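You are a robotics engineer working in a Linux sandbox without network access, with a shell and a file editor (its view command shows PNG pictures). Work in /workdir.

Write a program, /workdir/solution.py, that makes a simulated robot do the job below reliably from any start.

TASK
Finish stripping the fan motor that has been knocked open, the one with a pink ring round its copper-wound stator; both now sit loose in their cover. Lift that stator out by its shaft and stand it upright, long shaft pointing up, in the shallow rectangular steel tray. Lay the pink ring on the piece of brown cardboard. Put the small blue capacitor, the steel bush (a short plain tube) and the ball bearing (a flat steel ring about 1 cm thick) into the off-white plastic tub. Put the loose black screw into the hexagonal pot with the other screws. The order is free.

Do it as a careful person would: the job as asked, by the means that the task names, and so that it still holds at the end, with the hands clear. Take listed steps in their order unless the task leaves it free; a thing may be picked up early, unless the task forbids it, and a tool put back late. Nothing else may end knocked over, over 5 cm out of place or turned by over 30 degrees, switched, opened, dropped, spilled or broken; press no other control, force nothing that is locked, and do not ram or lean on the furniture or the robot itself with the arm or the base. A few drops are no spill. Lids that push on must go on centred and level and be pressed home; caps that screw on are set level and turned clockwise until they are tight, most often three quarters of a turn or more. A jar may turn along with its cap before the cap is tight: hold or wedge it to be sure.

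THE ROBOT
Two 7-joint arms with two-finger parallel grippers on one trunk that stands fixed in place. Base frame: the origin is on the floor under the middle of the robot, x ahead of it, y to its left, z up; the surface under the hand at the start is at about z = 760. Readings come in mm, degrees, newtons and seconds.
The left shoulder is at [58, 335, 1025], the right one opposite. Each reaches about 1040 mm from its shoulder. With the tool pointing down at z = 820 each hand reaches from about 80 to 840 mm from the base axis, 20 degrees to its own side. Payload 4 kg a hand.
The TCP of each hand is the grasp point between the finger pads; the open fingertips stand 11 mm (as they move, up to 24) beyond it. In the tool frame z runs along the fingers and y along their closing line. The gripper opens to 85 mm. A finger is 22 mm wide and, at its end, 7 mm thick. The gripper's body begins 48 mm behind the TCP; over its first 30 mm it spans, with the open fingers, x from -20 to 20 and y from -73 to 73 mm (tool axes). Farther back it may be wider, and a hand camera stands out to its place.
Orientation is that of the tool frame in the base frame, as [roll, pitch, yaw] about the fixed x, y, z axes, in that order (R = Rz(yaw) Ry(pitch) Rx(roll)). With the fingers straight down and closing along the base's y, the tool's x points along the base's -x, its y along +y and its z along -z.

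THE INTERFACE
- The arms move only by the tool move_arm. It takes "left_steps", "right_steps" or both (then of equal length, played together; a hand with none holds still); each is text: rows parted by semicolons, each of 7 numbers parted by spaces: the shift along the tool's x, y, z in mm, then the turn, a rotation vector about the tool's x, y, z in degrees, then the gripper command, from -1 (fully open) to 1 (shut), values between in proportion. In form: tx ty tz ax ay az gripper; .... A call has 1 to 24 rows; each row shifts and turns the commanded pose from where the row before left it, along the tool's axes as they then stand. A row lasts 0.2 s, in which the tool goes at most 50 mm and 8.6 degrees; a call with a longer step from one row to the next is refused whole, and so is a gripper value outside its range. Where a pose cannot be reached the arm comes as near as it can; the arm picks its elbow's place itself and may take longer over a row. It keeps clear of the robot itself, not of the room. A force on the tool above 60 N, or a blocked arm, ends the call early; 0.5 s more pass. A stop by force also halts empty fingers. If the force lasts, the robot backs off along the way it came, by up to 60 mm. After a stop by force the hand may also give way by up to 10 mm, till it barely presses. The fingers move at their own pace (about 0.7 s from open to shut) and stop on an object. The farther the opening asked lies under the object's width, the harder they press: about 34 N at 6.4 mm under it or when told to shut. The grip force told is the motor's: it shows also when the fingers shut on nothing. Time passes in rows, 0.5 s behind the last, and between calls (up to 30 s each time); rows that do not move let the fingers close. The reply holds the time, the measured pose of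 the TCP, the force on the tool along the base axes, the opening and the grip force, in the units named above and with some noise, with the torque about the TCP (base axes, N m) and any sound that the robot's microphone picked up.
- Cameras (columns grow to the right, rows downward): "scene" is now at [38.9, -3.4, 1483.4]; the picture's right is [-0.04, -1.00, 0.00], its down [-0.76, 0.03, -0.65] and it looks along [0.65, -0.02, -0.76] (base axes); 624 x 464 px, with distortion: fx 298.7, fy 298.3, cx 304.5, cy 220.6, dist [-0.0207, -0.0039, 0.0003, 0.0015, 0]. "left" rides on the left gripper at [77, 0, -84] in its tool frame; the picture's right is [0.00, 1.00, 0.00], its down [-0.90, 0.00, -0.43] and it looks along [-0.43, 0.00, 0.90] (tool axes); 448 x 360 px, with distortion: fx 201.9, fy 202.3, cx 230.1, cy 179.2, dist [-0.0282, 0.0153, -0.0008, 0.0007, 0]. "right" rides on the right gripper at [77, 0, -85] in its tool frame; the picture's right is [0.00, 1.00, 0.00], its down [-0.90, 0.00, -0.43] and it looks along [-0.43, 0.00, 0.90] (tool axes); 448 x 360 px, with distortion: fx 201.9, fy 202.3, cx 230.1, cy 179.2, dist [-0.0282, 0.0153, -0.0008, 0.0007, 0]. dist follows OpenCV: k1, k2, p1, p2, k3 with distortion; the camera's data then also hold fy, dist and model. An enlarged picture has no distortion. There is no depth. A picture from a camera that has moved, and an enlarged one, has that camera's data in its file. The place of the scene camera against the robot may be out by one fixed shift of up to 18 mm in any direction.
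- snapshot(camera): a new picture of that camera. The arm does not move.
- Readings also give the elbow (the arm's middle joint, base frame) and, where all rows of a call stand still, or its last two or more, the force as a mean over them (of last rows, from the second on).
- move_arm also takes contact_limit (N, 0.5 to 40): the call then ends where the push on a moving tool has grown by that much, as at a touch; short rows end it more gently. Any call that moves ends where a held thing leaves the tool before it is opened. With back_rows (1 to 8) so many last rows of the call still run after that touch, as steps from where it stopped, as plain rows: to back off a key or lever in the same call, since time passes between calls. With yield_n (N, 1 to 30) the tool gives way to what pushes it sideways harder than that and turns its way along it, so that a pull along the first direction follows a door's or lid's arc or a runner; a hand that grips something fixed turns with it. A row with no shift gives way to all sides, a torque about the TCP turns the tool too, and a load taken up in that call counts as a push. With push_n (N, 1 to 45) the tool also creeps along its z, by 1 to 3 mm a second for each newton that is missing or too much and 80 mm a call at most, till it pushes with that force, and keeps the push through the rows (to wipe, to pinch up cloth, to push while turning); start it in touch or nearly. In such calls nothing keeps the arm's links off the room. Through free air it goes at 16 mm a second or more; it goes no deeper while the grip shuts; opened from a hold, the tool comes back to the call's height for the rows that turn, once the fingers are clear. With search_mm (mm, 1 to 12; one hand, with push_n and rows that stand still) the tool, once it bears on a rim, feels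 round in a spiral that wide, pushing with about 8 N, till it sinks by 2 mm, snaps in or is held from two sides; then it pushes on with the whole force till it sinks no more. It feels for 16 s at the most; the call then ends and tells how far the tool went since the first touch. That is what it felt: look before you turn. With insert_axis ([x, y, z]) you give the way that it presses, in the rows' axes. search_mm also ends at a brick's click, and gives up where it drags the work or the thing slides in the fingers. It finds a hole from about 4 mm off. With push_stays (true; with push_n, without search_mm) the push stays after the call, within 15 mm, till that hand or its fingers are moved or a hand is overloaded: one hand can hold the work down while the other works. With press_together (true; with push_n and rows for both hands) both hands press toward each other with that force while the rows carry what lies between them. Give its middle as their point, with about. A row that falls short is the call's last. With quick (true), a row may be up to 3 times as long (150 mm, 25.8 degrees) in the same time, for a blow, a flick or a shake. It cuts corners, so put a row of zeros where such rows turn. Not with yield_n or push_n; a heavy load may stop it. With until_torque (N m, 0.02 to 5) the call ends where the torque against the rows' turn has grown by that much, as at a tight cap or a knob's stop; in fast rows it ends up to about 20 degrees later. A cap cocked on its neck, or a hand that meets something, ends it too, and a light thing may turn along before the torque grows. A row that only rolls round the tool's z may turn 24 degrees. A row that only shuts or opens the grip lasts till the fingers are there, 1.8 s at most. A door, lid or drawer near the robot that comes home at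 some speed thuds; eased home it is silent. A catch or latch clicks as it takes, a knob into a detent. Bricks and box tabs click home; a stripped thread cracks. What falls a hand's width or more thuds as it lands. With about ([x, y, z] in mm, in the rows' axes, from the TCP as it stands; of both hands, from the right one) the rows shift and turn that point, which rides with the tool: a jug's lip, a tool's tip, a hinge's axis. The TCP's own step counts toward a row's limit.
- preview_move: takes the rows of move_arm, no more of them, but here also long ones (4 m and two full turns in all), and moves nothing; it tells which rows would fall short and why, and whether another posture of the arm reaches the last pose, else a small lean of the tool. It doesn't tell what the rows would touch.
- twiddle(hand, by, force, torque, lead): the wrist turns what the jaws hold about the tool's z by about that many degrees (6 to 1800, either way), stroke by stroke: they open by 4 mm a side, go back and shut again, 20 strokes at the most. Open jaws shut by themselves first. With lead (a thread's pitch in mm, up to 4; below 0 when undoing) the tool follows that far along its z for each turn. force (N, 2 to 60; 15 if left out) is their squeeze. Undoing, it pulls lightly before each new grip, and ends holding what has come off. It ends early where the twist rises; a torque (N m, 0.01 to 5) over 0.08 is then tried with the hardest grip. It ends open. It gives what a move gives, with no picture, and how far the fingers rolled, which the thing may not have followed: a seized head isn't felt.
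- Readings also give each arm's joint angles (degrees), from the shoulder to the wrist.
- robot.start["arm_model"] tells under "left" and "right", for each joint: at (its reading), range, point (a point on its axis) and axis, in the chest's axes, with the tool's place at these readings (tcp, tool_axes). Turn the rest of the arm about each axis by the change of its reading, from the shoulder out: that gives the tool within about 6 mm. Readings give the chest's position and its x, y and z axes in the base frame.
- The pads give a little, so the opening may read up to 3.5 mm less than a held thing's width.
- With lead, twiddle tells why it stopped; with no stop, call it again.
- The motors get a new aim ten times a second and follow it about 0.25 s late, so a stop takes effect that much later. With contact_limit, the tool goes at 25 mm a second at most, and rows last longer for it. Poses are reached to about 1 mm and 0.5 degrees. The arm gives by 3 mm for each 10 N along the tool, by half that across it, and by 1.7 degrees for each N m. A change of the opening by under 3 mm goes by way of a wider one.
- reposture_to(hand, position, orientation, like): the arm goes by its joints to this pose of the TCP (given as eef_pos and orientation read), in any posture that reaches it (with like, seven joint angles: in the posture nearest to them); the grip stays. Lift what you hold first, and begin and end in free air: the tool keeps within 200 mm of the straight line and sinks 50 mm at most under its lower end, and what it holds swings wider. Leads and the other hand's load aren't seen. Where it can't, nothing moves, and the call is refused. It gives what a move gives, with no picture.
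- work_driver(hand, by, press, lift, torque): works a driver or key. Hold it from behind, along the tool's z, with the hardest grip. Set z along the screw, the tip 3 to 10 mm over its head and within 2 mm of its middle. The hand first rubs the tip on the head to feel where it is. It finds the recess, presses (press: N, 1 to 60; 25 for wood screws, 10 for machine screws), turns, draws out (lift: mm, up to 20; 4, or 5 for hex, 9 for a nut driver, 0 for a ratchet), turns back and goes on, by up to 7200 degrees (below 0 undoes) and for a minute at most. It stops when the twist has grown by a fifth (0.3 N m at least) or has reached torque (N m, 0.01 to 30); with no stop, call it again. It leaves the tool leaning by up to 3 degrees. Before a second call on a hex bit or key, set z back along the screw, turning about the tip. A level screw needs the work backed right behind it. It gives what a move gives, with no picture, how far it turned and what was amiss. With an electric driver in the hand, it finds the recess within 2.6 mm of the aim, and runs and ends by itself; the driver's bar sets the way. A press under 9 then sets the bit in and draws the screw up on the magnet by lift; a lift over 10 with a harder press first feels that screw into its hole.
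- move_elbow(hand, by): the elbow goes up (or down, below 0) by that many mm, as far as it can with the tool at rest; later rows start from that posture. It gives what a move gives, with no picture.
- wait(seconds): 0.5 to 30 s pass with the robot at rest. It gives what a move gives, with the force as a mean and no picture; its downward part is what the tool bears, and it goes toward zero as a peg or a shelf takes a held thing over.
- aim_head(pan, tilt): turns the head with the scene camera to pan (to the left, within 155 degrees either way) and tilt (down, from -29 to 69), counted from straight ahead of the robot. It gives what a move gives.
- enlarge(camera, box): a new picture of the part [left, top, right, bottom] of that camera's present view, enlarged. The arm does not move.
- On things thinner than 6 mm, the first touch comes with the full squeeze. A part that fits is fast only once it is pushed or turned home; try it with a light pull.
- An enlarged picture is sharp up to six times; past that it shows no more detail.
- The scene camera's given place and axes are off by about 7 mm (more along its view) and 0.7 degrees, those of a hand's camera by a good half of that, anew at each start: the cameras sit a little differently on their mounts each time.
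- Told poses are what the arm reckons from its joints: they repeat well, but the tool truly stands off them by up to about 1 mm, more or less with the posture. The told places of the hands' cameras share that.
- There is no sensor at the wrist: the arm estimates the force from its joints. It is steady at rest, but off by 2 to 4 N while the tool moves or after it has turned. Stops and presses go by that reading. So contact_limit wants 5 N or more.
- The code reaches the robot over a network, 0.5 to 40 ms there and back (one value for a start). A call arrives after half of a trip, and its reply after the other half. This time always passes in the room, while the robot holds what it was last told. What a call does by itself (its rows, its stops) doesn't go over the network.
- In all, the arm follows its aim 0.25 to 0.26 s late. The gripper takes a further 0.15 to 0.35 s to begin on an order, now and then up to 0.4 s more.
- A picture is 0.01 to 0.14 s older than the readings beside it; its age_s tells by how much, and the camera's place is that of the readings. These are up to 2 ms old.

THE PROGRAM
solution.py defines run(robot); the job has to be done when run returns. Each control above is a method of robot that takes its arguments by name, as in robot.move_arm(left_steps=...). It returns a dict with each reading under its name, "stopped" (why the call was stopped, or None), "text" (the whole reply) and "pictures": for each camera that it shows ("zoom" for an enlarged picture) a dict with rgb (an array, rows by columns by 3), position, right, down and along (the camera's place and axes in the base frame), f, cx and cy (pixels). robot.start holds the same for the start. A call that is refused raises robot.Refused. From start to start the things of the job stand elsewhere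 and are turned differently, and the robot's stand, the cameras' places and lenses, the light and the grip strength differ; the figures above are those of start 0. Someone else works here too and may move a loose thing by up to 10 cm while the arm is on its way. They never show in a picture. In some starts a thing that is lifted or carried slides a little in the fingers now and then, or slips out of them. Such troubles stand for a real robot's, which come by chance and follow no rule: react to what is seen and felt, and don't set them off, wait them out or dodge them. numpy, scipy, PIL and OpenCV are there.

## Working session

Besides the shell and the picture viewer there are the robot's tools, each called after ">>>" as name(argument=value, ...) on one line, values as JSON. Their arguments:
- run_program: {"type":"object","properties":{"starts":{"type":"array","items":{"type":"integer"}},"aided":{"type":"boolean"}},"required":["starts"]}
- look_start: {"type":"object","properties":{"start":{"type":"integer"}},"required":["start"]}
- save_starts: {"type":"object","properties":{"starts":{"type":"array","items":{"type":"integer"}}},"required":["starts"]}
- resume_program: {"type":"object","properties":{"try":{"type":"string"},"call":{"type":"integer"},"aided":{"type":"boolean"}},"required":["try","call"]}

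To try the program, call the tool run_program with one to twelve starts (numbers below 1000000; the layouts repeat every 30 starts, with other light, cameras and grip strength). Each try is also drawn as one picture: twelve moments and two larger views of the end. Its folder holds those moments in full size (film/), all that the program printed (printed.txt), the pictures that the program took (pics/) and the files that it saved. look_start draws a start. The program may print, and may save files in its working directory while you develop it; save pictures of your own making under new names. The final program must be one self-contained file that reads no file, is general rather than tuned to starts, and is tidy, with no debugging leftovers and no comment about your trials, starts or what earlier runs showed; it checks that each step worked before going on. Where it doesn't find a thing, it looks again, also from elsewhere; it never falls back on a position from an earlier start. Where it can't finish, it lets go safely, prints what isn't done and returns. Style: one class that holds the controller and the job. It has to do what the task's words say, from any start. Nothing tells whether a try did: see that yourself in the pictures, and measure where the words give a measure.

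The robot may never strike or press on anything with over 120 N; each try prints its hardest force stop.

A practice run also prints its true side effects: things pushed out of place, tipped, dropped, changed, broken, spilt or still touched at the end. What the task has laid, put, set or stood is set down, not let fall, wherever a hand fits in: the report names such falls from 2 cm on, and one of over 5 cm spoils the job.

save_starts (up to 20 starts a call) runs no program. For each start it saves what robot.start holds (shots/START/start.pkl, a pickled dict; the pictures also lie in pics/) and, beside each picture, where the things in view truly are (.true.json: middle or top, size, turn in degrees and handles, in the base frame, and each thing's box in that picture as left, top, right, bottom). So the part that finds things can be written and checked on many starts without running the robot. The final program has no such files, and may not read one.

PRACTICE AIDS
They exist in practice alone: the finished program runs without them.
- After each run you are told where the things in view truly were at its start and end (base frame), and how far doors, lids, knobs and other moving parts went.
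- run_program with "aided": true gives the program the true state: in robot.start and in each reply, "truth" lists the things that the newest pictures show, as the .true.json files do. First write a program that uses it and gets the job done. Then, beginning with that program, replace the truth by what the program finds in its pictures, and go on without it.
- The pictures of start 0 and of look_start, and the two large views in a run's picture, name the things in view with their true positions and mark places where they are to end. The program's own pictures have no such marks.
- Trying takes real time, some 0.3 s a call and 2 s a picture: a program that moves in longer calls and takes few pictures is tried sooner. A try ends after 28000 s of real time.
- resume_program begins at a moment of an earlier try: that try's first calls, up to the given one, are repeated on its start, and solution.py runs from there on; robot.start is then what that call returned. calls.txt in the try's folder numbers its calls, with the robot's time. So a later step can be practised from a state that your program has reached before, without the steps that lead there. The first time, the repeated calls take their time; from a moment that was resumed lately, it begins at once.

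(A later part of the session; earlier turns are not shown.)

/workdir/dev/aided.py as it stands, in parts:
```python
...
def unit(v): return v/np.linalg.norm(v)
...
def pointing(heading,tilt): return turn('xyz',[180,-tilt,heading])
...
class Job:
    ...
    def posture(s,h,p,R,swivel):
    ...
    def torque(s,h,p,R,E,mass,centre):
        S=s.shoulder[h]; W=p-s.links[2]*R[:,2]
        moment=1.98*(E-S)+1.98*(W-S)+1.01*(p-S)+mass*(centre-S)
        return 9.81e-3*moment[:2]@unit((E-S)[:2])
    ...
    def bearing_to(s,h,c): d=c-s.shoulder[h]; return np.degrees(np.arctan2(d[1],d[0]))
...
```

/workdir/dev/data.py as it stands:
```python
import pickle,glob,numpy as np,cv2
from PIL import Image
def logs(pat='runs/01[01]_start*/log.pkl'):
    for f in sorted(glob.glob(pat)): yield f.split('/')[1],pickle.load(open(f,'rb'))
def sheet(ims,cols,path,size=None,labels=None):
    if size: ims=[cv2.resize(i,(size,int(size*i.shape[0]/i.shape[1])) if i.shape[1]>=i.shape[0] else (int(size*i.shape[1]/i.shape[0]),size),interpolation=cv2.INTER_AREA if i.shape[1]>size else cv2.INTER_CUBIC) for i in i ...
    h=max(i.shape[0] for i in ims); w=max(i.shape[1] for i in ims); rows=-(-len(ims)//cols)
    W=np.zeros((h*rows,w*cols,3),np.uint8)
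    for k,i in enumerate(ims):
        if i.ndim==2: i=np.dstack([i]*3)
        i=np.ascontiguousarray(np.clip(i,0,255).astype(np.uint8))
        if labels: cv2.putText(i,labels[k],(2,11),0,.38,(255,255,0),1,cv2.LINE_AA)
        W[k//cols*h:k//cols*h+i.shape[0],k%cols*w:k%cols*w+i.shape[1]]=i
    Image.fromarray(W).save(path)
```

```bash
cd /workdir && cat > dev/vision.py <<'E'
from collections import namedtuple

import cv2
import numpy as np
from scipy import ndimage
from scipy.optimize import least_squares
from scipy.spatial.transform import Rotation

BENCH = 760.0
UP = np.array([0.0, 0.0, 1.0])


def at(xy, z):
    return np.array([xy[0], xy[1], z], float)


def ramp(value, none, full):
    return np.clip((value - none) / (full - none), 0, 1)


def box(length, width, corner):
    """Signed distance to a rounded rectangle."""
    def distance(x, y):
        x, y = abs(x) - length / 2 + corner, abs(y) - width / 2 + corner
        return np.hypot(np.maximum(x, 0), np.maximum(y, 0)) + np.minimum(np.maximum(x, y), 0) - corner
    return distance


def disc(radius):
    return box(2 * radius, 2 * radius, radius)


def hexagon(x, y):
    return np.maximum(abs(y), 0.866 * abs(x) + 0.5 * abs(y)) - 47


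def screw_outline(x, y):
    return np.minimum(box(23, 5.5, 1)(x - 3, y), box(4, 10, 1)(x + 6.5, y))


Form = namedtuple('Form', 'outline radius z period grain edges bands')
Picture = namedtuple('Picture', 'rgb position axes focal centre white')
Found = namedtuple('Found', 'score place yaw form')

FORMS = {
    'ring': [Form(disc(80), 80, z, 0, 2, (0, -10), (('pink', -9, -1, 1),)) for z in (785, 805, 821)],
    'cardboard': [Form(box(200, 130, 1), 120, 765, 180, 3, (0,), (('brown', -65, -3, 1), ('brown', 4, 20, -1)))],
    'tray': [Form(box(213, 143, 14), 125, 784, 180, 3, (0,), (('bare', 8, 25, .4), ('bare', -8, 0, -.4), ('brown', -70, 0, -1)))],
    'tub': [Form(disc(53), 54, 847, 0, 2, (0,), (('cream', -12, -2, .6), ('dark', -10, -2, -1)))],
    'pot': [Form(hexagon, 54, 800, 60, 2, (0, -10), (('dark', -22, -12, .5), ('dark', -9, -1, -.5)))],
    'bearing': [Form(disc(17.5), 17.5, 771, 0, 1, (0, -10), (('bare', 8, 16, .4), ('cream', -8, -1, .3), ('dark', 8, 16, -.5)))],
    'bush': [Form(disc(16), 16, 780, 0, 1, (0, -3), (('bare', 8, 16, .4), ('dark', -7, 0, .6), ('dark', 8, 16, -.5)))],
    'capacitor': [Form(box(33, 20, 3), 20, 770, 180, 1.2, (0,), (('blue', -10, -1, 1), ('blue', 4, 12, -1)))],
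    'screw': [Form(screw_outline, 16, 764, 360, 1, (0,), (('dark', -3, 0, 1), ('dark', 3, 12, -2)))],
}


def project(picture, points):
    local = (points - picture.position) @ picture.axes.T
    return (local[..., :2] / np.maximum(local[..., 2:], 1) * picture.focal + picture.centre).astype(np.float32)


def sample(pictures, points):
    """Log colour against the bare bench at a grid of points; NaN where no picture shows them."""
    out = np.full(points.shape, np.nan, np.float32)
    for picture in pictures:
        seen = cv2.remap(picture.rgb, project(picture, points), None, cv2.INTER_LINEAR, borderValue=(np.nan,) * 3)
        out = np.where(np.isnan(out), np.log((seen + 6) / (picture.white + 6), dtype=np.float32), out)
    return out


def cues(colour):
    """How well each pixel shows each colour, and the way that edges run, as maps from 0 to 1."""
    light = colour[..., 1]
    red, blue = colour[..., 0] - light, colour[..., 2] - light

    def hue(r, b, spread):
        return ramp(np.hypot(red - r, blue - b), spread, spread / 2)

    lit = ramp(light, -1.3, -.9)
    maps = dict(pink=hue(.34, .06, .26) * ramp(light, -1, -.7), brown=hue(.27, -.41, .22) * lit, blue=hue(-.26, .24, .26),
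                cream=hue(.09, -.14, .14) * lit, copper=hue(.7, -.42, .4), dark=ramp(light, -.5, -1),
                bare=hue(0, 0, .2) * ramp(light, -.9, -.5))
    xx = xy = yy = 0
    for layer in (light, 2 * red, 2 * blue):
        gx, gy = np.gradient(cv2.GaussianBlur(layer, (5, 5), .8))
        xx, xy, yy = xx + gx * gx, xy + gx * gy, yy + gy * gy
    maps.update(straight=(xx - yy) / (xx + yy + TAU), slanted=2 * xy / (xx + yy + TAU))
    return {name: np.nan_to_num(cue) for name, cue in maps.items()}
TAU=.04**2

def stencils(form, yaw, grain):
    """The weights with which each cue counts toward a form that is turned by yaw."""
    half = int((form.radius + max(band[2] for band in form.bands) + 4) / grain) + 3
    x, y = np.mgrid[-half:half + 1, -half:half + 1] * grain
    c, s = np.cos(np.radians(yaw)), np.sin(np.radians(yaw))
    distance = form.outline(c * x + s * y, c * y - s * x)
    gx, gy = np.gradient(distance, grain)
    lines = [np.exp(-((distance - edge) / grain) ** 2) for edge in form.edges]
    line = sum(one / one.sum() for one in lines) / len(lines)
    weights = dict(straight=line * (gx * gx - gy * gy), slanted=line * 2 * gx * gy)
    for cue, inner, outer, weight in form.bands:
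        band = ramp(distance, inner - grain / 2, inner + grain / 2) * ramp(distance, outer + grain / 2, outer - grain / 2)
        weights[cue] = weights.get(cue, 0) + weight * band / band.sum()
    total = 1 + sum(max(band[3], 0) for band in form.bands)
    return {cue: (weight / total).astype(np.float32) for cue, weight in weights.items()}


def scan(pictures, form, centre, reach, yaws, grain):
    """Score a form at all places within reach of centre; gives the places, their best scores and yaws."""
    sets = [stencils(form, yaw, grain) for yaw in yaws]
    pad = len(sets[0]['straight']) // 2
    nx, ny = (np.ones(2) * reach / grain).astype(int) + pad
    x, y = np.mgrid[-nx:nx + 1, -ny:ny + 1] * grain
    points = np.dstack([x, y, 0 * x]) + at(centre, form.z)
    maps = cues(sample(pictures, points))
    scores = np.array([sum(cv2.matchTemplate(maps[cue], weight, cv2.TM_CCORR) for cue, weight in one.items()) for one in sets])
    return points[pad:-pad, pad:-pad], scores.max(0), yaws[scores.argmax(0)]


def refine(pictures, form, place, yaw):
    step = np.degrees(3 * form.grain / form.radius)
    yaws = yaw + (np.linspace(-step, step, 9) if form.period else np.zeros(1))
    places, scores, yaws = scan(pictures, form, place, 4 * form.grain, yaws, form.grain / 2)
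    top = np.maximum(scores - scores.max() + .03, 0)
    return np.tensordot(top, places, 2) / top.sum(), np.average(yaws, weights=top)


def find(pictures, name, centre, reach, debug=None):
    best = []
    for form in FORMS[name]:
        yaws = np.arange(0, form.period or 1, np.degrees(3 * form.grain / form.radius))
        places, scores, yaws = scan(pictures, form, centre, reach, yaws, form.grain)
        i = np.unravel_index(scores.argmax(), scores.shape)
        best.append(Found(scores[i], places[i], yaws[i], form))
        if debug is not None: debug.append((places,scores))
    score, place, yaw, form = max(best, key=lambda found: found.score)
    return Found(score, *refine(pictures, form, place, yaw), form)


def bench_white(rgb):
    pixels = cv2.blur(rgb, (5, 5)).reshape(-1, 3)
    level = pixels.min(1)
    return np.median(pixels[level > .6 * np.percentile(level, 90)], 0)
E
cat > dev/ev_scene.py <<'E'
import sys,time; sys.path.insert(0,'dev')
from data import *; from vision import *
np.set_printoptions(precision=1,suppress=True,linewidth=220)
def prep(p,w): return Picture(p['rgb'].astype(np.float32),np.array(p['position'],float),np.array([p[k] for k in('right','down','along')],float),p['f'],np.array([p['cx'],p['cy']]),w)
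names=sys.argv[1:] or list(FORMS); out={k:[] for k in names}
for n,L in logs():
    E=[e for e in L if e['label']=='tile'][:6]; w=np.median([bench_white(e['pic']['rgb']) for e in E],0); pics=[prep(e['pic'],w) for e in E]; T=E[-1]['truth']
    for k in names:
        t=time.time(); d=[]; f=find(pics,k,(710,20),(400,650),d); c=T[k]['c']
        P,S=max(d,key=lambda x:x[1].max()); far=np.linalg.norm(P[...,:2]-c[:2],axis=2)>45; i=np.unravel_index((S*far).argmax(),S.shape)
        out[k].append('%-12s %.2f err %s yaw %.0f/%.0f z %d| next %.2f at rel %s  %.1fs'%(n,S[~far].max(),f.place[:2]-c[:2],f.yaw,T[k]['yaw'],f.form.z,S[i],P[i][:2]-T['ring']['c'][:2],time.time()-t))
for k in names: print(k,*out[k],sep='\n  ')
E
python3 dev/ev_scene.py
```

```text
ring
  010_start0   0.75 err [-11.8  -4.5] yaw 0/-90 z 805| next 0.36 at rel [ 26. 618.]  0.8s
  011_start1   0.89 err [ -0.8 -20.4] yaw 0/-90 z 785| next 0.35 at rel [ 32. 604.]  0.5s
  011_start10  0.63 err [-9.8 -1.8] yaw 0/-90 z 805| next 0.38 at rel [ 18. 614.]  0.5s
  011_start13  0.83 err [  8.6 -26.3] yaw 0/-90 z 785| next 0.36 at rel [ 38. 602.]  0.4s
  011_start17  0.87 err [-7.6 -1.2] yaw 0/-90 z 805| next 0.36 at rel [ 24. 616.]  0.4s
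  011_start2   0.89 err [-16.6  -1.7] yaw 0/-90 z 805| next 0.36 at rel [  4. 608.]  0.4s
  011_start3   0.93 err [-16.3  11.8] yaw 0/-90 z 785| next 0.32 at rel [-36.  28.]  0.5s
cardboard
  010_start0   0.96 err [-14.5  -8.7] yaw 5/5 z 765| next 0.56 at rel [348.  96.]  0.5s
  011_start1   0.84 err [-41.2 -26.4] yaw 168/-12 z 765| next 0.89 at rel [413.  97.]  0.5s
  011_start10  0.96 err [-23.6  -5.3] yaw 172/-9 z 765| next 0.59 at rel [402. 240.]  0.5s
  011_start13  0.93 err [-21.1 -29. ] yaw 16/-164 z 765| next 0.68 at rel [405.  69.]  0.4s
  011_start17  0.95 err [-17.4  -4. ] yaw 10/10 z 765| next 0.56 at rel [378. 132.]  0.4s
  011_start2   0.92 err [-27.6   0.4] yaw 84/-98 z 765| next 0.55 at rel [368.  86.]  0.4s
  011_start3   0.95 err [-40.1   7.7] yaw 172/-9 z 765| next 0.88 at rel [347. 149.]  0.4s
tray
  010_start0   0.69 err [-15.2  -5.2] yaw 37/-143 z 784| next 0.65 at rel [354. 366.]  0.6s
  011_start1   0.41 err [-58. -47.] yaw 102/102 z 784| next 0.70 at rel [326. 406.]  0.6s
  011_start10  0.64 err [-20.5 -10. ] yaw 14/-166 z 784| next 0.61 at rel [297. 426.]  0.6s
  011_start13  0.66 err [-51.3 -47.3] yaw 108/-72 z 784| next 0.66 at rel [363. 363.]  0.5s
  011_start17  0.71 err [-16.2  -5.5] yaw 23/-157 z 784| next 0.68 at rel [384. 354.]  0.5s
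  011_start2   0.61 err [-33.   -7.5] yaw 158/157 z 784| next 0.55 at rel [335. 389.]  0.5s
  011_start3   0.69 err [-32.2   1. ] yaw 94/94 z 784| next 0.59 at rel [245. 434.]  0.5s
tub
  010_start0   0.56 err [-9.3 -9.5] yaw 0/-90 z 847| next 0.53 at rel [  -4. -536.]  0.2s
  011_start1   0.57 err [-16.5 -34. ] yaw 0/82 z 847| next 0.48 at rel [   0. -544.]  0.2s
  011_start10  0.62 err [-13.   -9.6] yaw 0/23 z 847| next 0.51 at rel [   8. -532.]  0.2s
  011_start13  0.54 err [ -8.4 -33.5] yaw 0/98 z 847| next 0.51 at rel [   8. -558.]  0.2s
  011_start17  0.58 err [-8.9 -8.5] yaw 0/160 z 847| next 0.52 at rel [   4. -530.]  0.1s
  011_start2   0.60 err [-22.9  -9.2] yaw 0/-101 z 847| next 0.52 at rel [  10. -540.]  0.1s
  011_start3   0.62 err [-26.2   1.5] yaw 0/-91 z 847| next 0.43 at rel [ -16. -512.]  0.2s
pot
  010_start0   0.77 err [-13.   -5.9] yaw 35/-84 z 800| next 0.39 at rel [ 260. -474.]  0.3s
  011_start1   0.65 err [-17.9 -20.1] yaw 36/-84 z 800| next 0.33 at rel [ 250. -474.]  0.3s
  011_start10  0.76 err [-12.9  -1.3] yaw 37/-84 z 800| next 0.38 at rel [ 268. -464.]  0.3s
  011_start13  0.74 err [ -9.5 -24.9] yaw 37/-84 z 800| next 0.43 at rel [ 270. -492.]  0.3s
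  011_start17  0.78 err [-10.5  -1.5] yaw 37/-84 z 800| next 0.41 at rel [ 266. -464.]  0.2s
  011_start2   0.76 err [-19.5   0.3] yaw 37/-84 z 800| next 0.38 at rel [-12. 254.]  0.3s
  011_start3   0.70 err [-31.7   9.7] yaw 36/-84 z 800| next 0.41 at rel [-40. 280.]  0.3s
bearing
  010_start0   0.81 err [-10.2  -7.1] yaw 0/-176 z 771| next 0.52 at rel [ 21. 214.]  0.8s
  011_start1   0.74 err [-24.9 -32. ] yaw 0/-157 z 771| next 0.55 at rel [207. 254.]  0.7s
  011_start10  0.84 err [-13.6  -5.5] yaw 0/-59 z 771| next 0.52 at rel [ 16. 142.]  0.6s
  011_start13  0.82 err [ -9.3 -29.6] yaw 0/-98 z 771| next 0.49 at rel [359. 633.]  0.6s
  011_start17  0.85 err [-9.2 -5.2] yaw 0/96 z 771| next 0.51 at rel [ 19. 143.]  0.6s
  011_start2   0.80 err [-28.3  -8.8] yaw 0/-156 z 771| next 0.52 at rel [  8. 141.]  0.6s
  011_start3   0.80 err [-32.    3.6] yaw 0/110 z 771| next 0.51 at rel [  1. 153.]  0.7s
bush
  010_start0   0.76 err [-9.8 -7.9] yaw 0/-7 z 780| next 0.52 at rel [ 13. 153.]  0.8s
  011_start1   0.73 err [-14.2 -26.3] yaw 0/161 z 780| next 0.59 at rel [204. 253.]  0.7s
  011_start10  0.71 err [-10.   -5.9] yaw 0/-54 z 780| next 0.51 at rel [432. 400.]  0.6s
  011_start13  0.74 err [ -6.3 -29.5] yaw 0/144 z 780| next 0.51 at rel [ -5. 126.]  0.5s
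  011_start17  0.77 err [-10.   -6.1] yaw 0/88 z 780| next 0.51 at rel [528. 343.]  0.5s
  011_start2   0.74 err [-22.7 -15.1] yaw 0/92 z 780| next 0.67 at rel [ 316. -545.]  0.6s
  011_start3   0.69 err [-25.5   5.9] yaw 0/80 z 780| next 0.66 at rel [179. 273.]  0.6s
capacitor
  010_start0   0.74 err [-6.1 -9. ] yaw 171/171 z 770| next 0.39 at rel [-147.6  670.8]  0.9s
  011_start1   0.76 err [-18.  -29.5] yaw 160/159 z 770| next 0.36 at rel [177.2 206.8]  0.8s
  011_start10  0.81 err [-6.3 -6.6] yaw 14/-164 z 770| next 0.41 at rel [-158.4  662.4]  0.7s
  011_start13  0.71 err [ -8.2 -27.9] yaw 82/-100 z 770| next 0.43 at rel [-151.2  646.8]  0.7s
  011_start17  0.71 err [-13.1  -9.1] yaw 111/109 z 770| next 0.35 at rel [-152.4  676.8]  0.6s
  011_start2   0.67 err [-21.2  -8.5] yaw 140/-41 z 770| next 0.41 at rel [-131.2  598.4]  0.7s
  011_start3   0.74 err [-26.5   7.9] yaw 37/-143 z 770| next 0.34 at rel [ 227.6 -152.8]  0.7s
screw
  010_start0   0.81 err [-12.    2.7] yaw 245/-110 z 764| next 0.62 at rel [ -11. -244.]  1.6s
  011_start1   0.77 err [-12.4  -7.4] yaw 246/-110 z 764| next 0.63 at rel [ -12. -255.]  1.7s
  011_start10  0.79 err [-4.8  6.8] yaw 247/-110 z 764| next 0.64 at rel [  -5. -240.]  1.5s
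  011_start13  0.79 err [ -2.4 -17.1] yaw 246/-110 z 764| next 0.64 at rel [  -2. -263.]  1.3s
  011_start17  0.79 err [-5.7  7.2] yaw 245/-110 z 764| next 0.63 at rel [  -6. -240.]  1.3s
  011_start2   0.80 err [-8.3  5.9] yaw 247/-110 z 764| next 0.64 at rel [ -10. -241.]  1.4s
  011_start3   0.80 err [-27.2  25.2] yaw 246/-110 z 764| next 0.67 at rel [ -26. -223.]  1.5s
```

```bash
cd /workdir && cat >> dev/vision.py <<'E'


def remounted(picture, error):
    """The picture with its camera shifted and turned by error, in the camera's own axes."""
    axes = Rotation.from_rotvec(error[3:6], degrees=True).as_matrix() @ picture.axes
    return picture._replace(position=picture.position + error[:3] @ picture.axes, axes=axes)


def on_plane(picture, pixels, point, normal=UP):
    rays = np.c_[(pixels - picture.centre) / picture.focal, np.ones(len(pixels))] @ picture.axes
    return picture.position + rays * ((point - picture.position) @ normal / (rays @ normal))[:, None]


def circle(centre, radius, count=16):
    angles = np.linspace(0, 2 * np.pi, count, endpoint=False)
    return centre + radius * np.c_[np.cos(angles), np.sin(angles), 0 * angles]


def ring_line(picture, centre, slack=25):
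    """Pixels along the middle of the ring's pink top, looked for within slack of where it is expected."""
    radii = np.arange(75 - slack - 8, 75 + slack + 8, .25)
    points = centre + circle(0, 1, 90)[:, None] * radii[:, None]
    colour = sample([picture], points)
    level = np.nan_to_num(np.exp(colour[..., 0])) * (MIX + cues(colour)['pink'])
    edges = ndimage.gaussian_filter1d(level, 3, order=1)
    band = np.sqrt(np.maximum(edges[:, :-40], 0) * np.maximum(-edges[:, 40:], 0))
    clear = band.max(1) > .4 * np.percentile(band.max(1), 90)
    return project(picture, points[clear, band[clear].argmax(1) + 20])
MIX=.5
PRIOR=np.array([3,3,3,.35,.35,.35]); VIEW=.5

def fit_mount(pictures, centre):
    lines = [ring_line(picture, centre) for picture in pictures]

    def misfit(x):
        middle = at(x[6:], centre[2])
        misses = [np.linalg.norm(on_plane(remounted(picture, x), line, middle) - middle, axis=1) - 75
                  for picture, line in zip(pictures, lines)]
        return np.concatenate(misses + [x[:6] / PRIOR * VIEW*5])

    return least_squares(misfit, np.r_[np.zeros(6), centre[:2]], loss='soft_l1',f_scale=2).x
E
cat > dev/ev_hand.py <<'E'
import sys,time; sys.path.insert(0,'dev')
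from data import *; import vision; from vision import *
np.set_printoptions(precision=1,suppress=True,linewidth=250)
def prep(p,w): return Picture(p['rgb'].astype(np.float32),np.array(p['position'],float),np.array([p[k] for k in('right','down','along')],float),p['f'],np.array([p['cx'],p['cy']]),w)
out={}
if len(sys.argv)>1: vision.VIEW=float(sys.argv[1])
for n,L in logs():
    for cam in('right','left'):
        A=[e for e in L if e['cam']==cam]; w=bench_white([e for e in A if e['label'].startswith('look')][0]['pic']['rgb']); c=A[0]['truth']['ring']['c']
        x=fit_mount([prep(e['pic'],w) for e in A if e['label']=='calib'],at(c,805)); print(n,cam,x[:3],'%.2f %.2f %.2f'%tuple(x[3:6]),x[6:]-c[:2])
        done=set()
        for e in A:
            if e['label']=='calib' or e['label'] in done: continue
            done.add(e['label']); how,k=e['label'].split()
            if how=='look': w=bench_white(e['pic']['rgb'])
            if k not in FORMS or how=='grip' or n=='011_start17' and k in('capacitor',): continue
            c=e['truth'][k]['c']; f=find([remounted(prep(e['pic'],w),x)],k,c,40)
            out.setdefault(e['label'],[]).append('%.2f %5.1f %5.1f %3.0f'%(f.score,*(f.place-c)[:2],(f.yaw-e['truth'][k]['yaw']+30)%60-30 if f.form.period else 0))
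for k,v in out.items(): print('%-16s'%k,' | '.join(v))
E
python3 dev/ev_hand.py
```

```text
010_start0 right [0.5 0.5 1. ] 0.52 0.14 -0.10 [-0.2 -0.9]
010_start0 left [ 2.9 -0.8  8. ] 0.07 -0.13 0.05 [-0.6  0.2]
011_start1 right [-0.4 -0.5 -2.4] 0.18 0.05 0.47 [-1.7 -0.6]
011_start1 left [ 4.8 -2.3  1.9] -0.08 0.20 0.09 [-1.  -0.3]
011_start10 right [-4.2 -4.  -1.4] 0.06 0.32 -0.29 [0.2 0.1]
011_start10 left [-2.  -0.7  0.2] -0.14 0.11 -0.00 [0.5 2.1]
011_start13 right [ 2.1 -1.1 -0.2] 0.41 -0.04 0.15 [-0.6 -1.4]
011_start13 left [ 0.  -3.7 -2.5] 0.36 -0.01 -0.78 [ 0.2 -2.2]
011_start17 right [-0.3 -4.3  6.1] 0.11 0.18 -0.06 [-0.4  0.2]
011_start17 left [-0.2  0.1  1.4] 0.02 -0.00 -0.19 [ 1.1 -0.2]
011_start2 right [-0.2 -0.8  4.2] 0.95 0.03 0.10 [-1.9 -0.6]
011_start2 left [-1.   1.1  4.6] 0.01 0.29 0.06 [-0.   0.8]
011_start3 right [-1.6  3.7  2.7] 0.40 -0.05 0.49 [-0.1 -0.5]
011_start3 left [-0.6  0.8  4.5] 0.05 -0.00 0.38 [0.4 1.4]
look pot         0.78   0.4  -0.9   1 | 0.82  -1.0   0.0   1 | 0.79   0.4   0.3  -1 | 0.79   0.8  -0.8   1 | 0.82  -0.3   0.2   1 | 0.78  -1.0  -0.2   1 | 0.77   0.9   0.0   1
look screw       0.63   0.6   2.3  -0 | 0.74   1.0   2.3  -0 | 0.69   1.2   3.4  -0 | 0.67  -0.4   1.8  -0 | 0.69   1.5   3.4  -0 | 0.66   0.4   3.3  -0 | 0.64   1.5   2.7  -0
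hover screw      0.67   0.7   2.7   0 | 0.76   1.1   3.1  -0 | 0.70   1.2   3.2   0 | 0.73   1.2   2.1   0 | 0.78   1.1   3.0   0 | 0.67   0.4   4.4   0 | 0.68   2.0   3.4  -0
near screw       0.70   1.3   3.4   1 | 0.71   1.3   3.7   1 | 0.70   1.3   4.4   1 | 0.73   0.8   2.3   1 | 0.74   1.7   3.1   1 | 0.71   0.5   5.5  -0 | 0.70   2.5   4.4  -0
held pot         0.52   1.1  -0.3   1 | 0.43   0.0   0.2   1 | 0.47   0.5   1.4   1 | 0.49  -0.5  -0.1   1 | 0.49   0.6   0.3   1 | 0.50   0.2   1.6   1 | 0.52   1.5   0.7  -0
after pot        0.49   0.9  -0.3   1 | 0.46   0.0  -0.1   1 | 0.48   0.5   1.2   1 | 0.49  -0.2  -0.5   1 | 0.49   0.5   0.0   2 | 0.50  -0.4   1.8   1 | 0.49   1.6   0.5   1
look tub         0.84  -0.1   0.6   0 | 0.81  -1.4  -0.1   0 | 0.82   0.7   2.2   0 | 0.82   0.6  -1.1   0 | 0.83   1.4   0.6   0 | 0.79   0.4   0.8   0 | 0.75   0.2   1.2   0
look bearing     0.79  -0.3   0.3   0 | 0.85  -0.8  -0.7   0 | 0.87   0.2   2.1   0 | 0.84   1.2  -2.8   0 | 0.83   1.4  -0.4   0 | 0.81  -0.7  -0.7   0 | 0.88   0.3   1.7   0
hover bearing    0.73   0.1  -0.0   0 | 0.83  -1.4  -0.2   0 | 0.82   1.0   1.9   0 | 0.82   0.5  -1.5   0 | 0.82   1.4  -0.5   0 | 0.79   0.7   0.1   0 | 0.78   0.5   1.3   0
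near bearing     0.69   0.3  -0.5   0 | 0.73  -1.1  -0.2   0 | 0.45  14.7  24.9   0 | 0.76   0.6  -2.0   0 | 0.79   1.5  -0.7   0 | 0.81   0.9  -0.5   0 | 0.74   0.7   1.6   0
held tub         0.27   0.0   0.3   0 | 0.12  -1.5  -1.6   0 | 0.13  -0.6   1.2   0 | 0.20   1.3  -0.5   0 | 0.22   1.5   0.3   0 | 0.16   0.8  -0.6   0 | 0.09   0.5   0.9   0
after tub        0.47   0.3   0.4   0 | 0.28  -1.0  -0.5   0 | 0.27  -0.2   1.1   0 | 0.40   1.4   0.1   0 | 0.42   1.3   0.5   0 | 0.38   0.6  -0.4   0 | 0.30   0.0   1.0   0
look bush        0.87  -0.3   0.5   0 | 0.88  -1.1  -0.3   0 | 0.84   0.7   2.7   0 | 0.87   1.3  -2.4   0 | 0.79   1.5  -0.1   0 | 0.72   0.7   0.9   0 | 0.85   0.3   0.8   0
hover bush       0.90   0.4   0.2   0 | 0.90  -0.8  -0.2   0 | 0.80   1.3   1.3   0 | 0.89  -0.2  -1.8   0 | 0.89   1.4  -0.3   0 | 0.69   1.1  -0.2   0 | 0.85   1.0   0.9   0
near bush        0.89   0.4  -0.2   0 | 0.90  -0.8  -0.3   0 | 0.84   1.3   0.4   0 | 0.88  -0.4  -2.2   0 | 0.88   1.6  -0.4   0 | 0.67   0.6  -0.7   0 | 0.85   0.7   0.3   0
look capacitor   0.74  -1.7   0.6  -1 | 0.86  -2.7  -0.1   1 | 0.74  -1.6   1.2   0 | 0.78  -0.2  -4.2  -0 | 0.81   2.7  -1.0   0 | 0.78  -1.8   0.4  -0
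hover capacitor  0.78  -4.9   1.5  -1 | 0.73  -6.1   1.7   1 | 0.67  -5.4   1.0  -1 | 0.82  -0.4  -0.6  -0 | 0.72   0.1   1.0   0 | 0.67  -4.6  -1.1   2
near capacitor   0.74  -7.2   1.8   1 | 0.63  -7.0   1.9   1 | 0.69  -7.5  -0.8  -1 | 0.79  -0.4   0.9  -0 | 0.71  -2.5   3.1   0 | 0.62  -5.9  -3.2   1
look tray        0.78   0.4  -1.4  -1 | 0.83  -0.7  -0.7   0 | 0.72   2.0  -0.9  -1 | 0.77   1.9  -1.7   0 | 0.78   1.8  -1.5   0 | 0.75   0.9  -2.0   0 | 0.77  -0.6  -0.5   1
held tray        0.54   3.6   0.2  -0 | 0.52   2.2  -1.3  -0 | 0.45   5.1  -4.2   0 | 0.46   6.1  -1.9  -1 | 0.53   5.1  -2.0   0 | 0.41   4.9  -1.8  -1 | 0.49   3.2  -0.6  -0
held2 tray       0.35  19.1 -24.6  -7 | 0.29  -3.2 -37.2 -12 | 0.27  30.6  28.5 -18 | 0.34  32.7  15.9  12 | 0.33  36.4  18.1 -27 | 0.27  24.5 -38.7  -3 | 0.28  22.6  13.9 -14
look ring        0.85  -0.0   0.4   0 | 0.93  -0.9  -0.2   0 | 0.82   0.4   1.4   0 | 0.94   0.4  -2.1   0 | 0.91   1.3  -0.3   0 | 0.91  -0.9  -0.8   0 | 0.91   0.5   1.2   0
look cardboard   0.96  -0.3   0.7   0 | 0.97  -1.0   0.1  -0 | 0.97   1.2   0.4  -0 | 0.95   2.0  -0.9  -1 | 0.95   0.9   0.1   1 | 0.96   0.5   0.9   1 | 0.96   0.3   2.1  -0
hover ring       0.68   1.3  -0.7   0 | 0.66  -0.5  -1.8   0 | 0.64   0.3   0.2   0 | 0.67   0.5  -4.1   0 | 0.63   1.7  -1.3   0 | 0.63  -0.3  -0.8   0 | 0.65   0.7  -0.1   0
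held cardboard   0.58   0.7  -1.3   0 | 0.62   1.8  -1.4  -0 | 0.56   2.6  -2.9  -1 | 0.51   0.4  -1.1   1 | 0.73  -0.8  -0.1  -1 | 0.58   0.4  -0.1  -0
held2 cardboard  0.45   0.5   0.1  -0 | 0.48   2.7  -0.2  -0 | 0.48   1.9  -1.6  -0 | 0.46   1.2  -1.0   1 | 0.77   0.0   0.1  -1 | 0.45   0.3   1.0  -0
```

```bash
cd /workdir && for s in 011_start1 010_start0 011_start3 011_start10 011_start13; do echo == $s; grep -n "^FAR" -A14 runs/$s/printed.txt | grep -E "FAR|SWIVEL|elbow|TORQUE|^[0-9]+-move|Refused" | sed -E 's/err \[[^]]*\] //; s/F \[[^]]*\] //' | cut -c1-170; done; tail -5 runs/011_start1/printed.txt | cut -c1-400; tail -3 runs/011_start1/calls.txt | cut -c1-400
```

```text
== 011_start1
123:FAR 26.374173012203666 -20.0 75
124-move | 194.7 [740.7, 423.2, 932.4] w 14.4 26.5 q [-48  53 -42 109  25 -30  20] E [ 276  582 1284]
125-SWIVEL 33 75
127-elbow [ 259.  634. 1238.] | 196.7 [740.6, 423.1, 930.5] w 14.4 26.8 q [-56  60 -56 109   9 -26  46] E [ 259  634 1237]
129-elbow [ 247.  673. 1181.] | 199.7 [740.3, 423.1, 931.7] w 14.4 26.6 q [-60  70 -69 109 -12 -27  76] E [ 246  675 1177]
131-elbow [ 241.  699. 1116.] | 201.4 [740.5, 423.2, 932.2] w 14.4 27.0 q [-62  77 -77 109 -25 -30  95] E [ 241  695 1129]
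134-move | 203.6 [829.5, 434.4, 931.2] w 14.4 26.6 q [-53  75 -71  90 -30 -19  97] E [ 297  658 1142]
135-TORQUE 26.60798176337025
195:FAR 29.80282412734553 -30.0 65
196-move | 280.7 [761.0, 84.0, 845.2] w 12.3 26.7 q [-16  62 -42  89  47  -6   4] E [ 415  439 1224]
197-SWIVEL 36 65
== 010_start0
125:FAR 29.54262570640115 -15.0 75
126-move | 192.8 [800.5, 317.2, 930.7] w 14.3 33.8 q [-28  51 -30 101  23 -31  11] E [ 347  486 1290]
127-elbow [ 333.  638. 1112.] | 196.8 [800.7, 318.3, 930.9] w 14.3 33.6 q [-47  78 -78 100 -29 -34  98] E [ 333  637 1115]
130-move | 199.7 [889.8, 316.0, 931.1] w 14.3 33.7 q [-38  77 -72  81 -37 -22 103] E [ 377  588 1125]
131-TORQUE 29.64832561713066
134-move | 201.0 [890.2, 316.6, 907.0] w 14.3 34.1 q [-38  80 -72  81 -32 -23 102] E [ 381  592 1101]
136-move | 204.8 [889.5, 316.7, 882.1] w 14.3 34.2 q [-38  84 -74  81 -28 -24 102] E [ 382  597 1071]
193:FAR 30.072444556853206 -30.000000000000004 65
194-move | 284.0 [744.9, 34.1, 843.7] w 13.2 34.2 q [-12  64 -43  88  47  -5   5] E [ 425  418 1216]
195-    move_elbow {'left hand out of reach, approached as far as the arm can': 'row 1'}
196-elbow [ 437.  485. 1129.] | 289.4 [745.2, 34.2, 843.6] w 13.2 34.0 q [-18  70 -56  88 -62  -8 123] E [ 432  458 1174]
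199-move | 291.6 [827.7, -1.9, 842.9] w 13.2 33.5 q [  4  64 -18  66 -69  19 104] E [ 438  306 1208]
200-TORQUE 32.016995514234885
203-move | 293.8 [836.4, -10.4, 813.9] w 13.2 34.0 q [  5  68 -19  62 -69  18 105] E [ 450  301 1181]
205-move | 297.8 [836.4, -10.0, 789.0] w 13.2 33.7 q [  4  72 -22  62 -70  16 110] E [ 458  308 1161]
== 011_start3
124:FAR 22.2574261064596 -20.0 80
125-move | 200.5 [658.0, 449.6, 930.9] w 14.4 23.3 q [-58  50 -43 123  24 -38  24] E [ 224  601 1302]
126-SWIVEL 33 80
128-elbow [ 202.  648. 1261.] | 202.4 [658.1, 450.0, 931.4] w 14.4 23.9 q [-66  58 -58 123  10 -34  46] E [ 199  657 1250]
130-elbow [ 187.  685. 1213.] | 203.9 [658.1, 450.3, 931.7] w 14.4 23.4 q [-69  64 -66 123  -2 -34  62] E [ 187  683 1216]
132-elbow [ 176.  712. 1157.] | 205.7 [658.2, 450.5, 931.0] w 14.4 23.9 q [-71  71 -74 123 -14 -35  80] E [ 177  709 1166]
134-elbow [ 172.  729. 1097.] | 207.9 [658.1, 449.4, 932.0] w 14.4 24.3 q [-73  79 -82 123 -24 -39  96] E [ 173  726 1114]
137-move | 210.2 [746.3, 468.2, 931.6] w 14.4 23.9 q [-65  78 -78 106 -28 -30 100] E [ 225  705 1120]
138-TORQUE 22.30035894056719
200:FAR 25.731531558307076 -30.000000000000004 70
201-move | 288.3 [704.1, 142.1, 844.0] w 12.8 23.8 q [-20  56 -36 104  38 -18  11] E [ 381  457 1265]
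202-SWIVEL 30 70
204-elbow [ 383.  509. 1227.] | 291.6 [704.3, 142.7, 843.9] w 12.8 24.4 q [-29  63 -52 104  -6 -14  63] E [ 383  516 1220]
206-elbow [ 384.  551. 1177.] | 294.7 [704.0, 142.5, 844.4] w 12.8 23.3 q [-34  70 -63 104 -38 -18 102] E [ 384  556 1170]
208-elbow [ 385.  580. 1119.] | 296.1 [704.7, 142.5, 844.1] w 12.8 24.0 q [-35  75 -69 104 -48 -22 116] E [ 385  573 1138]
211-move | 298.3 [790.6, 116.7, 844.9] w 12.8 23.8 q [-22  68 -52  85 -64  -6 121] E [ 418  482 1186]
212-TORQUE 26.57913521939366
== 011_start10
143:FAR 26.612639814839223 -20.0 75
144-move | 214.1 [749.8, 367.2, 932.7] w 14.3 20.8 q [-40  50 -35 109  32 -32  10] E [ 304  540 1296]
145-SWIVEL 27 75
147-elbow [ 292.  587. 1265.] | 216.1 [750.2, 368.8, 930.9] w 14.3 21.2 q [-47  56 -48 108  19 -27  30] E [ 292  588 1263]
149-elbow [ 282.  629. 1222.] | 218.7 [749.4, 367.6, 932.1] w 14.3 21.3 q [-52  63 -59 108   3 -26  54] E [ 282  627 1224]
151-elbow [ 275.  661. 1172.] | 220.6 [750.4, 368.2, 932.3] w 14.3 20.8 q [-55  70 -69 108 -13 -27  77] E [ 276  658 1177]
153-elbow [ 272.  682. 1116.] | 222.3 [750.2, 368.7, 932.3] w 14.3 20.6 q [-57  77 -77 108 -26 -30  96] E [ 273  678 1128]
156-move | 224.6 [839.2, 372.7, 931.9] w 14.3 21.5 q [-48  75 -71  90 -31 -19  98] E [ 324  637 1139]
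157-TORQUE 26.799080271092052
217:FAR 31.55405677251692 -25.0 65
218-move | 303.8 [814.9, 136.5, 843.6] w 12.3 20.5 q [-14  62 -36  83  36  -6   6] E [ 417  427 1226]
219-SWIVEL 33 65
221-elbow [ 420.  465. 1197.] | 308.8 [815.3, 137.4, 844.2] w 12.3 20.1 q [-20  67 -48  83 -37  -7  88] E [ 420  467 1194]
223-elbow [ 422.  494. 1163.] | 311.9 [814.3, 136.8, 845.3] w 12.3 20.9 q [-24  73 -60  83 -62 -16 122] E [ 422  501 1153]
225-elbow [ 424.  517. 1125.] | 312.8 [815.4, 137.2, 845.1] w 12.3 20.3 q [-25  74 -63  83 -64 -17 125] E [ 423  506 1145]
228-move | 315.0 [901.6, 113.7, 844.2] w 12.3 20.6 q [ -16   82  -69   59 -100  -22  170] E [ 457  455 1089]
229-TORQUE 31.457919821223783
== 011_start13
122:FAR 30.644730953061824 -15.0 75
123-move | 195.2 [817.8, 340.3, 930.9] w 14.3 27.8 q [-28  52 -30  98  24 -28  10] E [ 349  492 1284]
124-SWIVEL 24 75
126-elbow [ 342.  541. 1255.] | 197.3 [818.5, 340.9, 932.7] w 14.3 27.4 q [-37  58 -46  97   7 -25  36] E [ 341  548 1251]
128-elbow [ 337.  584. 1214.] | 199.8 [818.5, 340.7, 932.3] w 14.3 27.7 q [-41  63 -56  97  -6 -25  56] E [ 337  580 1219]
130-elbow [ 334.  618. 1165.] | 201.9 [818.5, 341.4, 931.6] w 14.3 27.8 q [-45  72 -69  97 -22 -28  84] E [ 333  619 1162]
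132-elbow [ 333.  639. 1110.] | 203.2 [818.6, 341.6, 931.6] w 14.3 27.6 q [-47  77 -76  97 -29 -32  96] E [ 333  634 1127]
135-move | 206.2 [908.5, 341.8, 932.3] w 14.3 28.3 q [-37  76 -68  76 -38 -19 101] E [ 379  581 1135]
136-TORQUE 30.904112918590638
197:FAR 33.1017556794262 -25.0 60
198-move | 293.4 [800.3, 18.5, 845.9] w 11.9 27.8 q [ -6  65 -38  78  42  -2   3] E [ 436  373 1208]
199-SWIVEL 36 60
201-elbow [ 446.  408. 1175.] | 297.1 [799.6, 18.0, 844.8] w 11.9 27.5 q [-12  71 -54  78 106  10 -50] E [ 447  417 1165]
203-elbow [ 452.  435. 1136.] | 298.2 [799.9, 16.9, 844.9] w 11.9 27.9 q [-14  75 -62  77 106  16 -44] E [ 452  434 1138]
206-move | 300.4 [882.1, -17.6, 843.7] w 11.9 28.2 q [ -5  85 -74  51  76  26   0] E [ 476  375 1067]
207-TORQUE 32.79616457325692
210-move | 302.0 [885.1, -16.9, 814.7] w 11.9 28.4 q [ -4  88 -73  49  75  24   1] E [ 478  372 1049]
           ~~~~~~~~~~~~^^
Refused: it found no way there; nothing moved
191 276.4 s move_arm
192 276.5 s enlarge
193 280.7 s move_arm
```

```bash
cd /workdir && cat > tmp/tq.py <<'E'
import sys,json,glob; sys.path.insert(0,'dev')
from aided import *
j=Job.__new__(Job); j.shoulder={h:np.array([60,330.*m,1025]) for h,m in SIDE.items()}; j.links=(421.,314.6,309.5)
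def off(tilt,side=1):
    R=pointing(0,tilt); g=2*UP+side*74*R[:,1]-R@[-11,0,23.7]+9*unit(at(R[:,2],0)); return R.T@-g
for name,c,tilt,o,m in(('ring',(945,40,765),55,off(55),.6),('ring',(945,40,765),40,off(40),.6),('ring',(945,40,765),62,off(62),.6),('ring',(860,110,765),40,off(40),.6),('stator',(935,290,764),68,pointing(0,68).T@[5,0,-117],1)):
    print(name,c,tilt); c=np.array(c,float); b=j.bearing_to('left',c)
    for hd in range(-50,21,10):
        R=pointing(b+hd,tilt); p=c-R@o+40*UP; row=[]
        for sw in(15,30,45,60,75):
            r=j.posture('left',p,R,sw)
            row.append('%.1f q6 %3.0f Ez %4.0f'%(j.torque('left',p,R,r[1],m,c),r[0][5],r[1][2]) if r else '-')
        print(' ',hd,' | '.join(row))
P=[]
for s in range(20):
    T={}
    for f in glob.glob('shots/%d/**/*.true.json'%s,recursive=True):
        d=json.load(open(f)); d=d['things'] if isinstance(d,dict) and 'things' in d else d
        for t in d: T[t['name']+('T' if 'top' in t else '')]=t.get('centre',t.get('top'))
    P.append([ (T.get(k) or T.get(k+'T') or [0,0])[:2] for k in('cardboard piece','parts trayT')])
print([tuple(map(int,p[0])) for p in P]); print([tuple(map(int,p[1])) for p in P])
E
python3 tmp/tq.py
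```

```text
ring (945, 40, 765) 55
  -50 35.8 q6  58 Ez 1074 | 35.6 q6  56 Ez 1068 | 35.5 q6  55 Ez 1058 | 35.3 q6  55 Ez 1046 | 35.2 q6  56 Ez 1031
  -40 35.1 q6  39 Ez 1129 | 34.7 q6  36 Ez 1117 | 34.4 q6  34 Ez 1099 | 34.0 q6  35 Ez 1074 | 33.8 q6  38 Ez 1045
  -30 34.8 q6  25 Ez 1154 | 34.4 q6  21 Ez 1140 | 33.9 q6  20 Ez 1117 | 33.5 q6  23 Ez 1087 | 33.2 q6  28 Ez 1052
  -20 34.8 q6  12 Ez 1165 | 34.4 q6   9 Ez 1149 | 33.9 q6  13 Ez 1125 | 33.5 q6  20 Ez 1092 | 33.3 q6  27 Ez 1055
  -10 35.1 q6   5 Ez 1164 | 34.8 q6  11 Ez 1148 | 34.4 q6  18 Ez 1124 | 34.1 q6  26 Ez 1092 | 33.8 q6  33 Ez 1054
  0 35.6 q6  14 Ez 1151 | 35.4 q6  21 Ez 1137 | 35.2 q6  27 Ez 1114 | 35.0 q6  34 Ez 1085 | 34.8 q6  40 Ez 1051
  10 36.3 q6  26 Ez 1122 | 36.3 q6  31 Ez 1111 | 36.2 q6  36 Ez 1093 | 36.1 q6  42 Ez 1070 | 36.0 q6 -46 Ez 1043
  20 - | - | - | - | -
ring (945, 40, 765) 40
  -50 - | - | - | - | -
  -40 - | - | - | - | -
  -30 36.3 q6  50 Ez 1107 | 36.3 q6  50 Ez 1101 | 36.2 q6  51 Ez 1092 | 36.1 q6  52 Ez 1080 | 36.1 q6  54 Ez 1066
  -20 36.4 q6  44 Ez 1116 | 36.3 q6  44 Ez 1110 | 36.3 q6  46 Ez 1099 | 36.2 q6  48 Ez 1085 | 36.2 q6  51 Ez 1068
  -10 36.7 q6  44 Ez 1104 | 36.7 q6  45 Ez 1098 | 36.7 q6  46 Ez 1089 | 36.6 q6  48 Ez 1078 | 36.6 q6  51 Ez 1065
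  0 - | - | - | - | -
  10 - | - | - | - | -
  20 - | - | - | - | -
ring (945, 40, 765) 62
  -50 35.4 q6  55 Ez 1075 | 35.1 q6  52 Ez 1067 | 34.9 q6  50 Ez 1054 | 34.6 q6  49 Ez 1036 | 34.5 q6  50 Ez 1016
  -40 34.7 q6  38 Ez 1125 | 34.2 q6  32 Ez 1112 | 33.7 q6  29 Ez 1090 | 33.3 q6  28 Ez 1062 | 33.0 q6  30 Ez 1030
  -30 34.3 q6 -24 Ez 1150 | 33.8 q6  17 Ez 1134 | 33.2 q6  12 Ez 1109 | 32.7 q6  12 Ez 1075 | 32.3 q6  17 Ez 1036
  -20 34.3 q6 -13 Ez 1162 | 33.8 q6  -6 Ez 1144 | 33.2 q6  -3 Ez 1117 | 32.7 q6  11 Ez 1081 | 32.3 q6  19 Ez 1039
  -10 34.6 q6  -9 Ez 1162 | 34.2 q6 -11 Ez 1145 | 33.7 q6 -16 Ez 1117 | 33.2 q6 -22 Ez 1081 | 32.9 q6 -29 Ez 1039
  0 35.1 q6 -15 Ez 1151 | 34.9 q6 -21 Ez 1135 | 34.5 q6 -27 Ez 1109 | 34.2 q6 -33 Ez 1075 | 33.9 q6 -38 Ez 1036
  10 35.9 q6 -24 Ez 1127 | 35.8 q6 -31 Ez 1113 | 35.6 q6 -36 Ez 1091 | 35.4 q6 -42 Ez 1063 | 35.2 q6 -46 Ez 1030
  20 36.7 q6  35 Ez 1078 | 36.8 q6 -39 Ez 1069 | 36.8 q6 -43 Ez 1056 | 36.7 q6 -47 Ez 1038 | 36.7 q6 -50 Ez 1017
ring (860, 110, 765) 40
  -50 32.0 q6  45 Ez 1209 | 31.4 q6  43 Ez 1193 | 30.9 q6  43 Ez 1167 | 30.5 q6  46 Ez 1133 | 30.3 q6  52 Ez 1094
  -40 31.6 q6  34 Ez 1226 | 31.0 q6  32 Ez 1208 | 30.4 q6  34 Ez 1179 | 30.0 q6  39 Ez 1142 | 29.7 q6  46 Ez 1098
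  -30 31.5 q6  25 Ez 1236 | 30.9 q6  24 Ez 1217 | 30.3 q6  28 Ez 1187 | 29.9 q6  36 Ez 1147 | 29.6 q6  44 Ez 1101
  -20 31.6 q6  19 Ez 1239 | 31.1 q6  22 Ez 1219 | 30.6 q6  28 Ez 1189 | 30.2 q6  37 Ez 1148 | 30.0 q6  46 Ez 1102
  -10 32.0 q6  18 Ez 1235 | 31.6 q6  24 Ez 1216 | 31.2 q6  33 Ez 1186 | 30.8 q6  42 Ez 1147 | 30.6 q6  51 Ez 1101
  0 32.6 q6  24 Ez 1225 | 32.3 q6  31 Ez 1207 | 32.0 q6  39 Ez 1178 | 31.7 q6  48 Ez 1141 | 31.5 q6  56 Ez 1098
  10 33.3 q6  32 Ez 1207 | 33.2 q6  39 Ez 1190 | 33.0 q6  46 Ez 1165 | 32.8 q6  54 Ez 1132 | 32.7 q6  62 Ez 1093
  20 34.2 q6  42 Ez 1178 | 34.2 q6  48 Ez 1165 | 34.1 q6  54 Ez 1144 | 34.0 q6  60 Ez 1117 | 34.0 q6  66 Ez 1085
stator (935, 290, 764) 68
  -50 38.3 q6  63 Ez 1095 | 38.0 q6  61 Ez 1088 | 37.8 q6  59 Ez 1078 | 37.6 q6  58 Ez 1064 | 37.5 q6  58 Ez 1049
  -40 36.9 q6  45 Ez 1167 | 36.3 q6  39 Ez 1153 | 35.6 q6  35 Ez 1131 | 35.1 q6  33 Ez 1102 | 34.8 q6  34 Ez 1068
  -30 35.9 q6 -31 Ez 1205 | 35.1 q6  23 Ez 1187 | 34.2 q6  16 Ez 1158 | 33.5 q6  13 Ez 1121 | 33.1 q6  17 Ez 1078
  -20 35.3 q6 -21 Ez 1228 | 34.4 q6 -12 Ez 1208 | 33.5 q6  -4 Ez 1175 | 32.7 q6   7 Ez 1133 | 32.2 q6  16 Ez 1085
  -10 35.1 q6 -18 Ez 1241 | 34.2 q6 -16 Ez 1219 | 33.3 q6 -18 Ez 1185 | 32.6 q6 -23 Ez 1140 | 32.1 q6 -29 Ez 1088
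  0 35.2 q6 -23 Ez 1245 | 34.5 q6 -26 Ez 1223 | 33.7 q6 -32 Ez 1188 | 33.1 q6 -37 Ez 1142 | 32.6 q6 -43 Ez 1089
  10 35.5 q6 -30 Ez 1241 | 35.1 q6 -37 Ez 1219 | 34.5 q6 -44 Ez 1185 | 33.9 q6 -50 Ez 1140 | 33.6 q6 -56 Ez 1088
  20 36.1 q6 -39 Ez 1228 | 35.9 q6 -47 Ez 1208 | 35.5 q6 -54 Ez 1175 | 35.1 q6 -61 Ez 1133 | 34.9 q6 -67 Ez 1085
[(894, 37), (902, 105), (850, 150), (843, 170), (923, 180), (775, 75), (871, 132), (888, 105), (895, 139), (816, 98), (948, 173), (866, 109), (900, 199), (937, 33), (838, 139), (884, 159), (814, 64), (922, 72), (860, 84), (825, 190)]
[(895, 315), (834, 434), (848, 443), (751, 467), (891, 390), (823, 310), (825, 432), (844, 402), (849, 470), (804, 280), (844, 372), (854, 420), (827, 479), (913, 341), (888, 422), (882, 472), (858, 427), (930, 297), (868, 407), (853, 422)]
```

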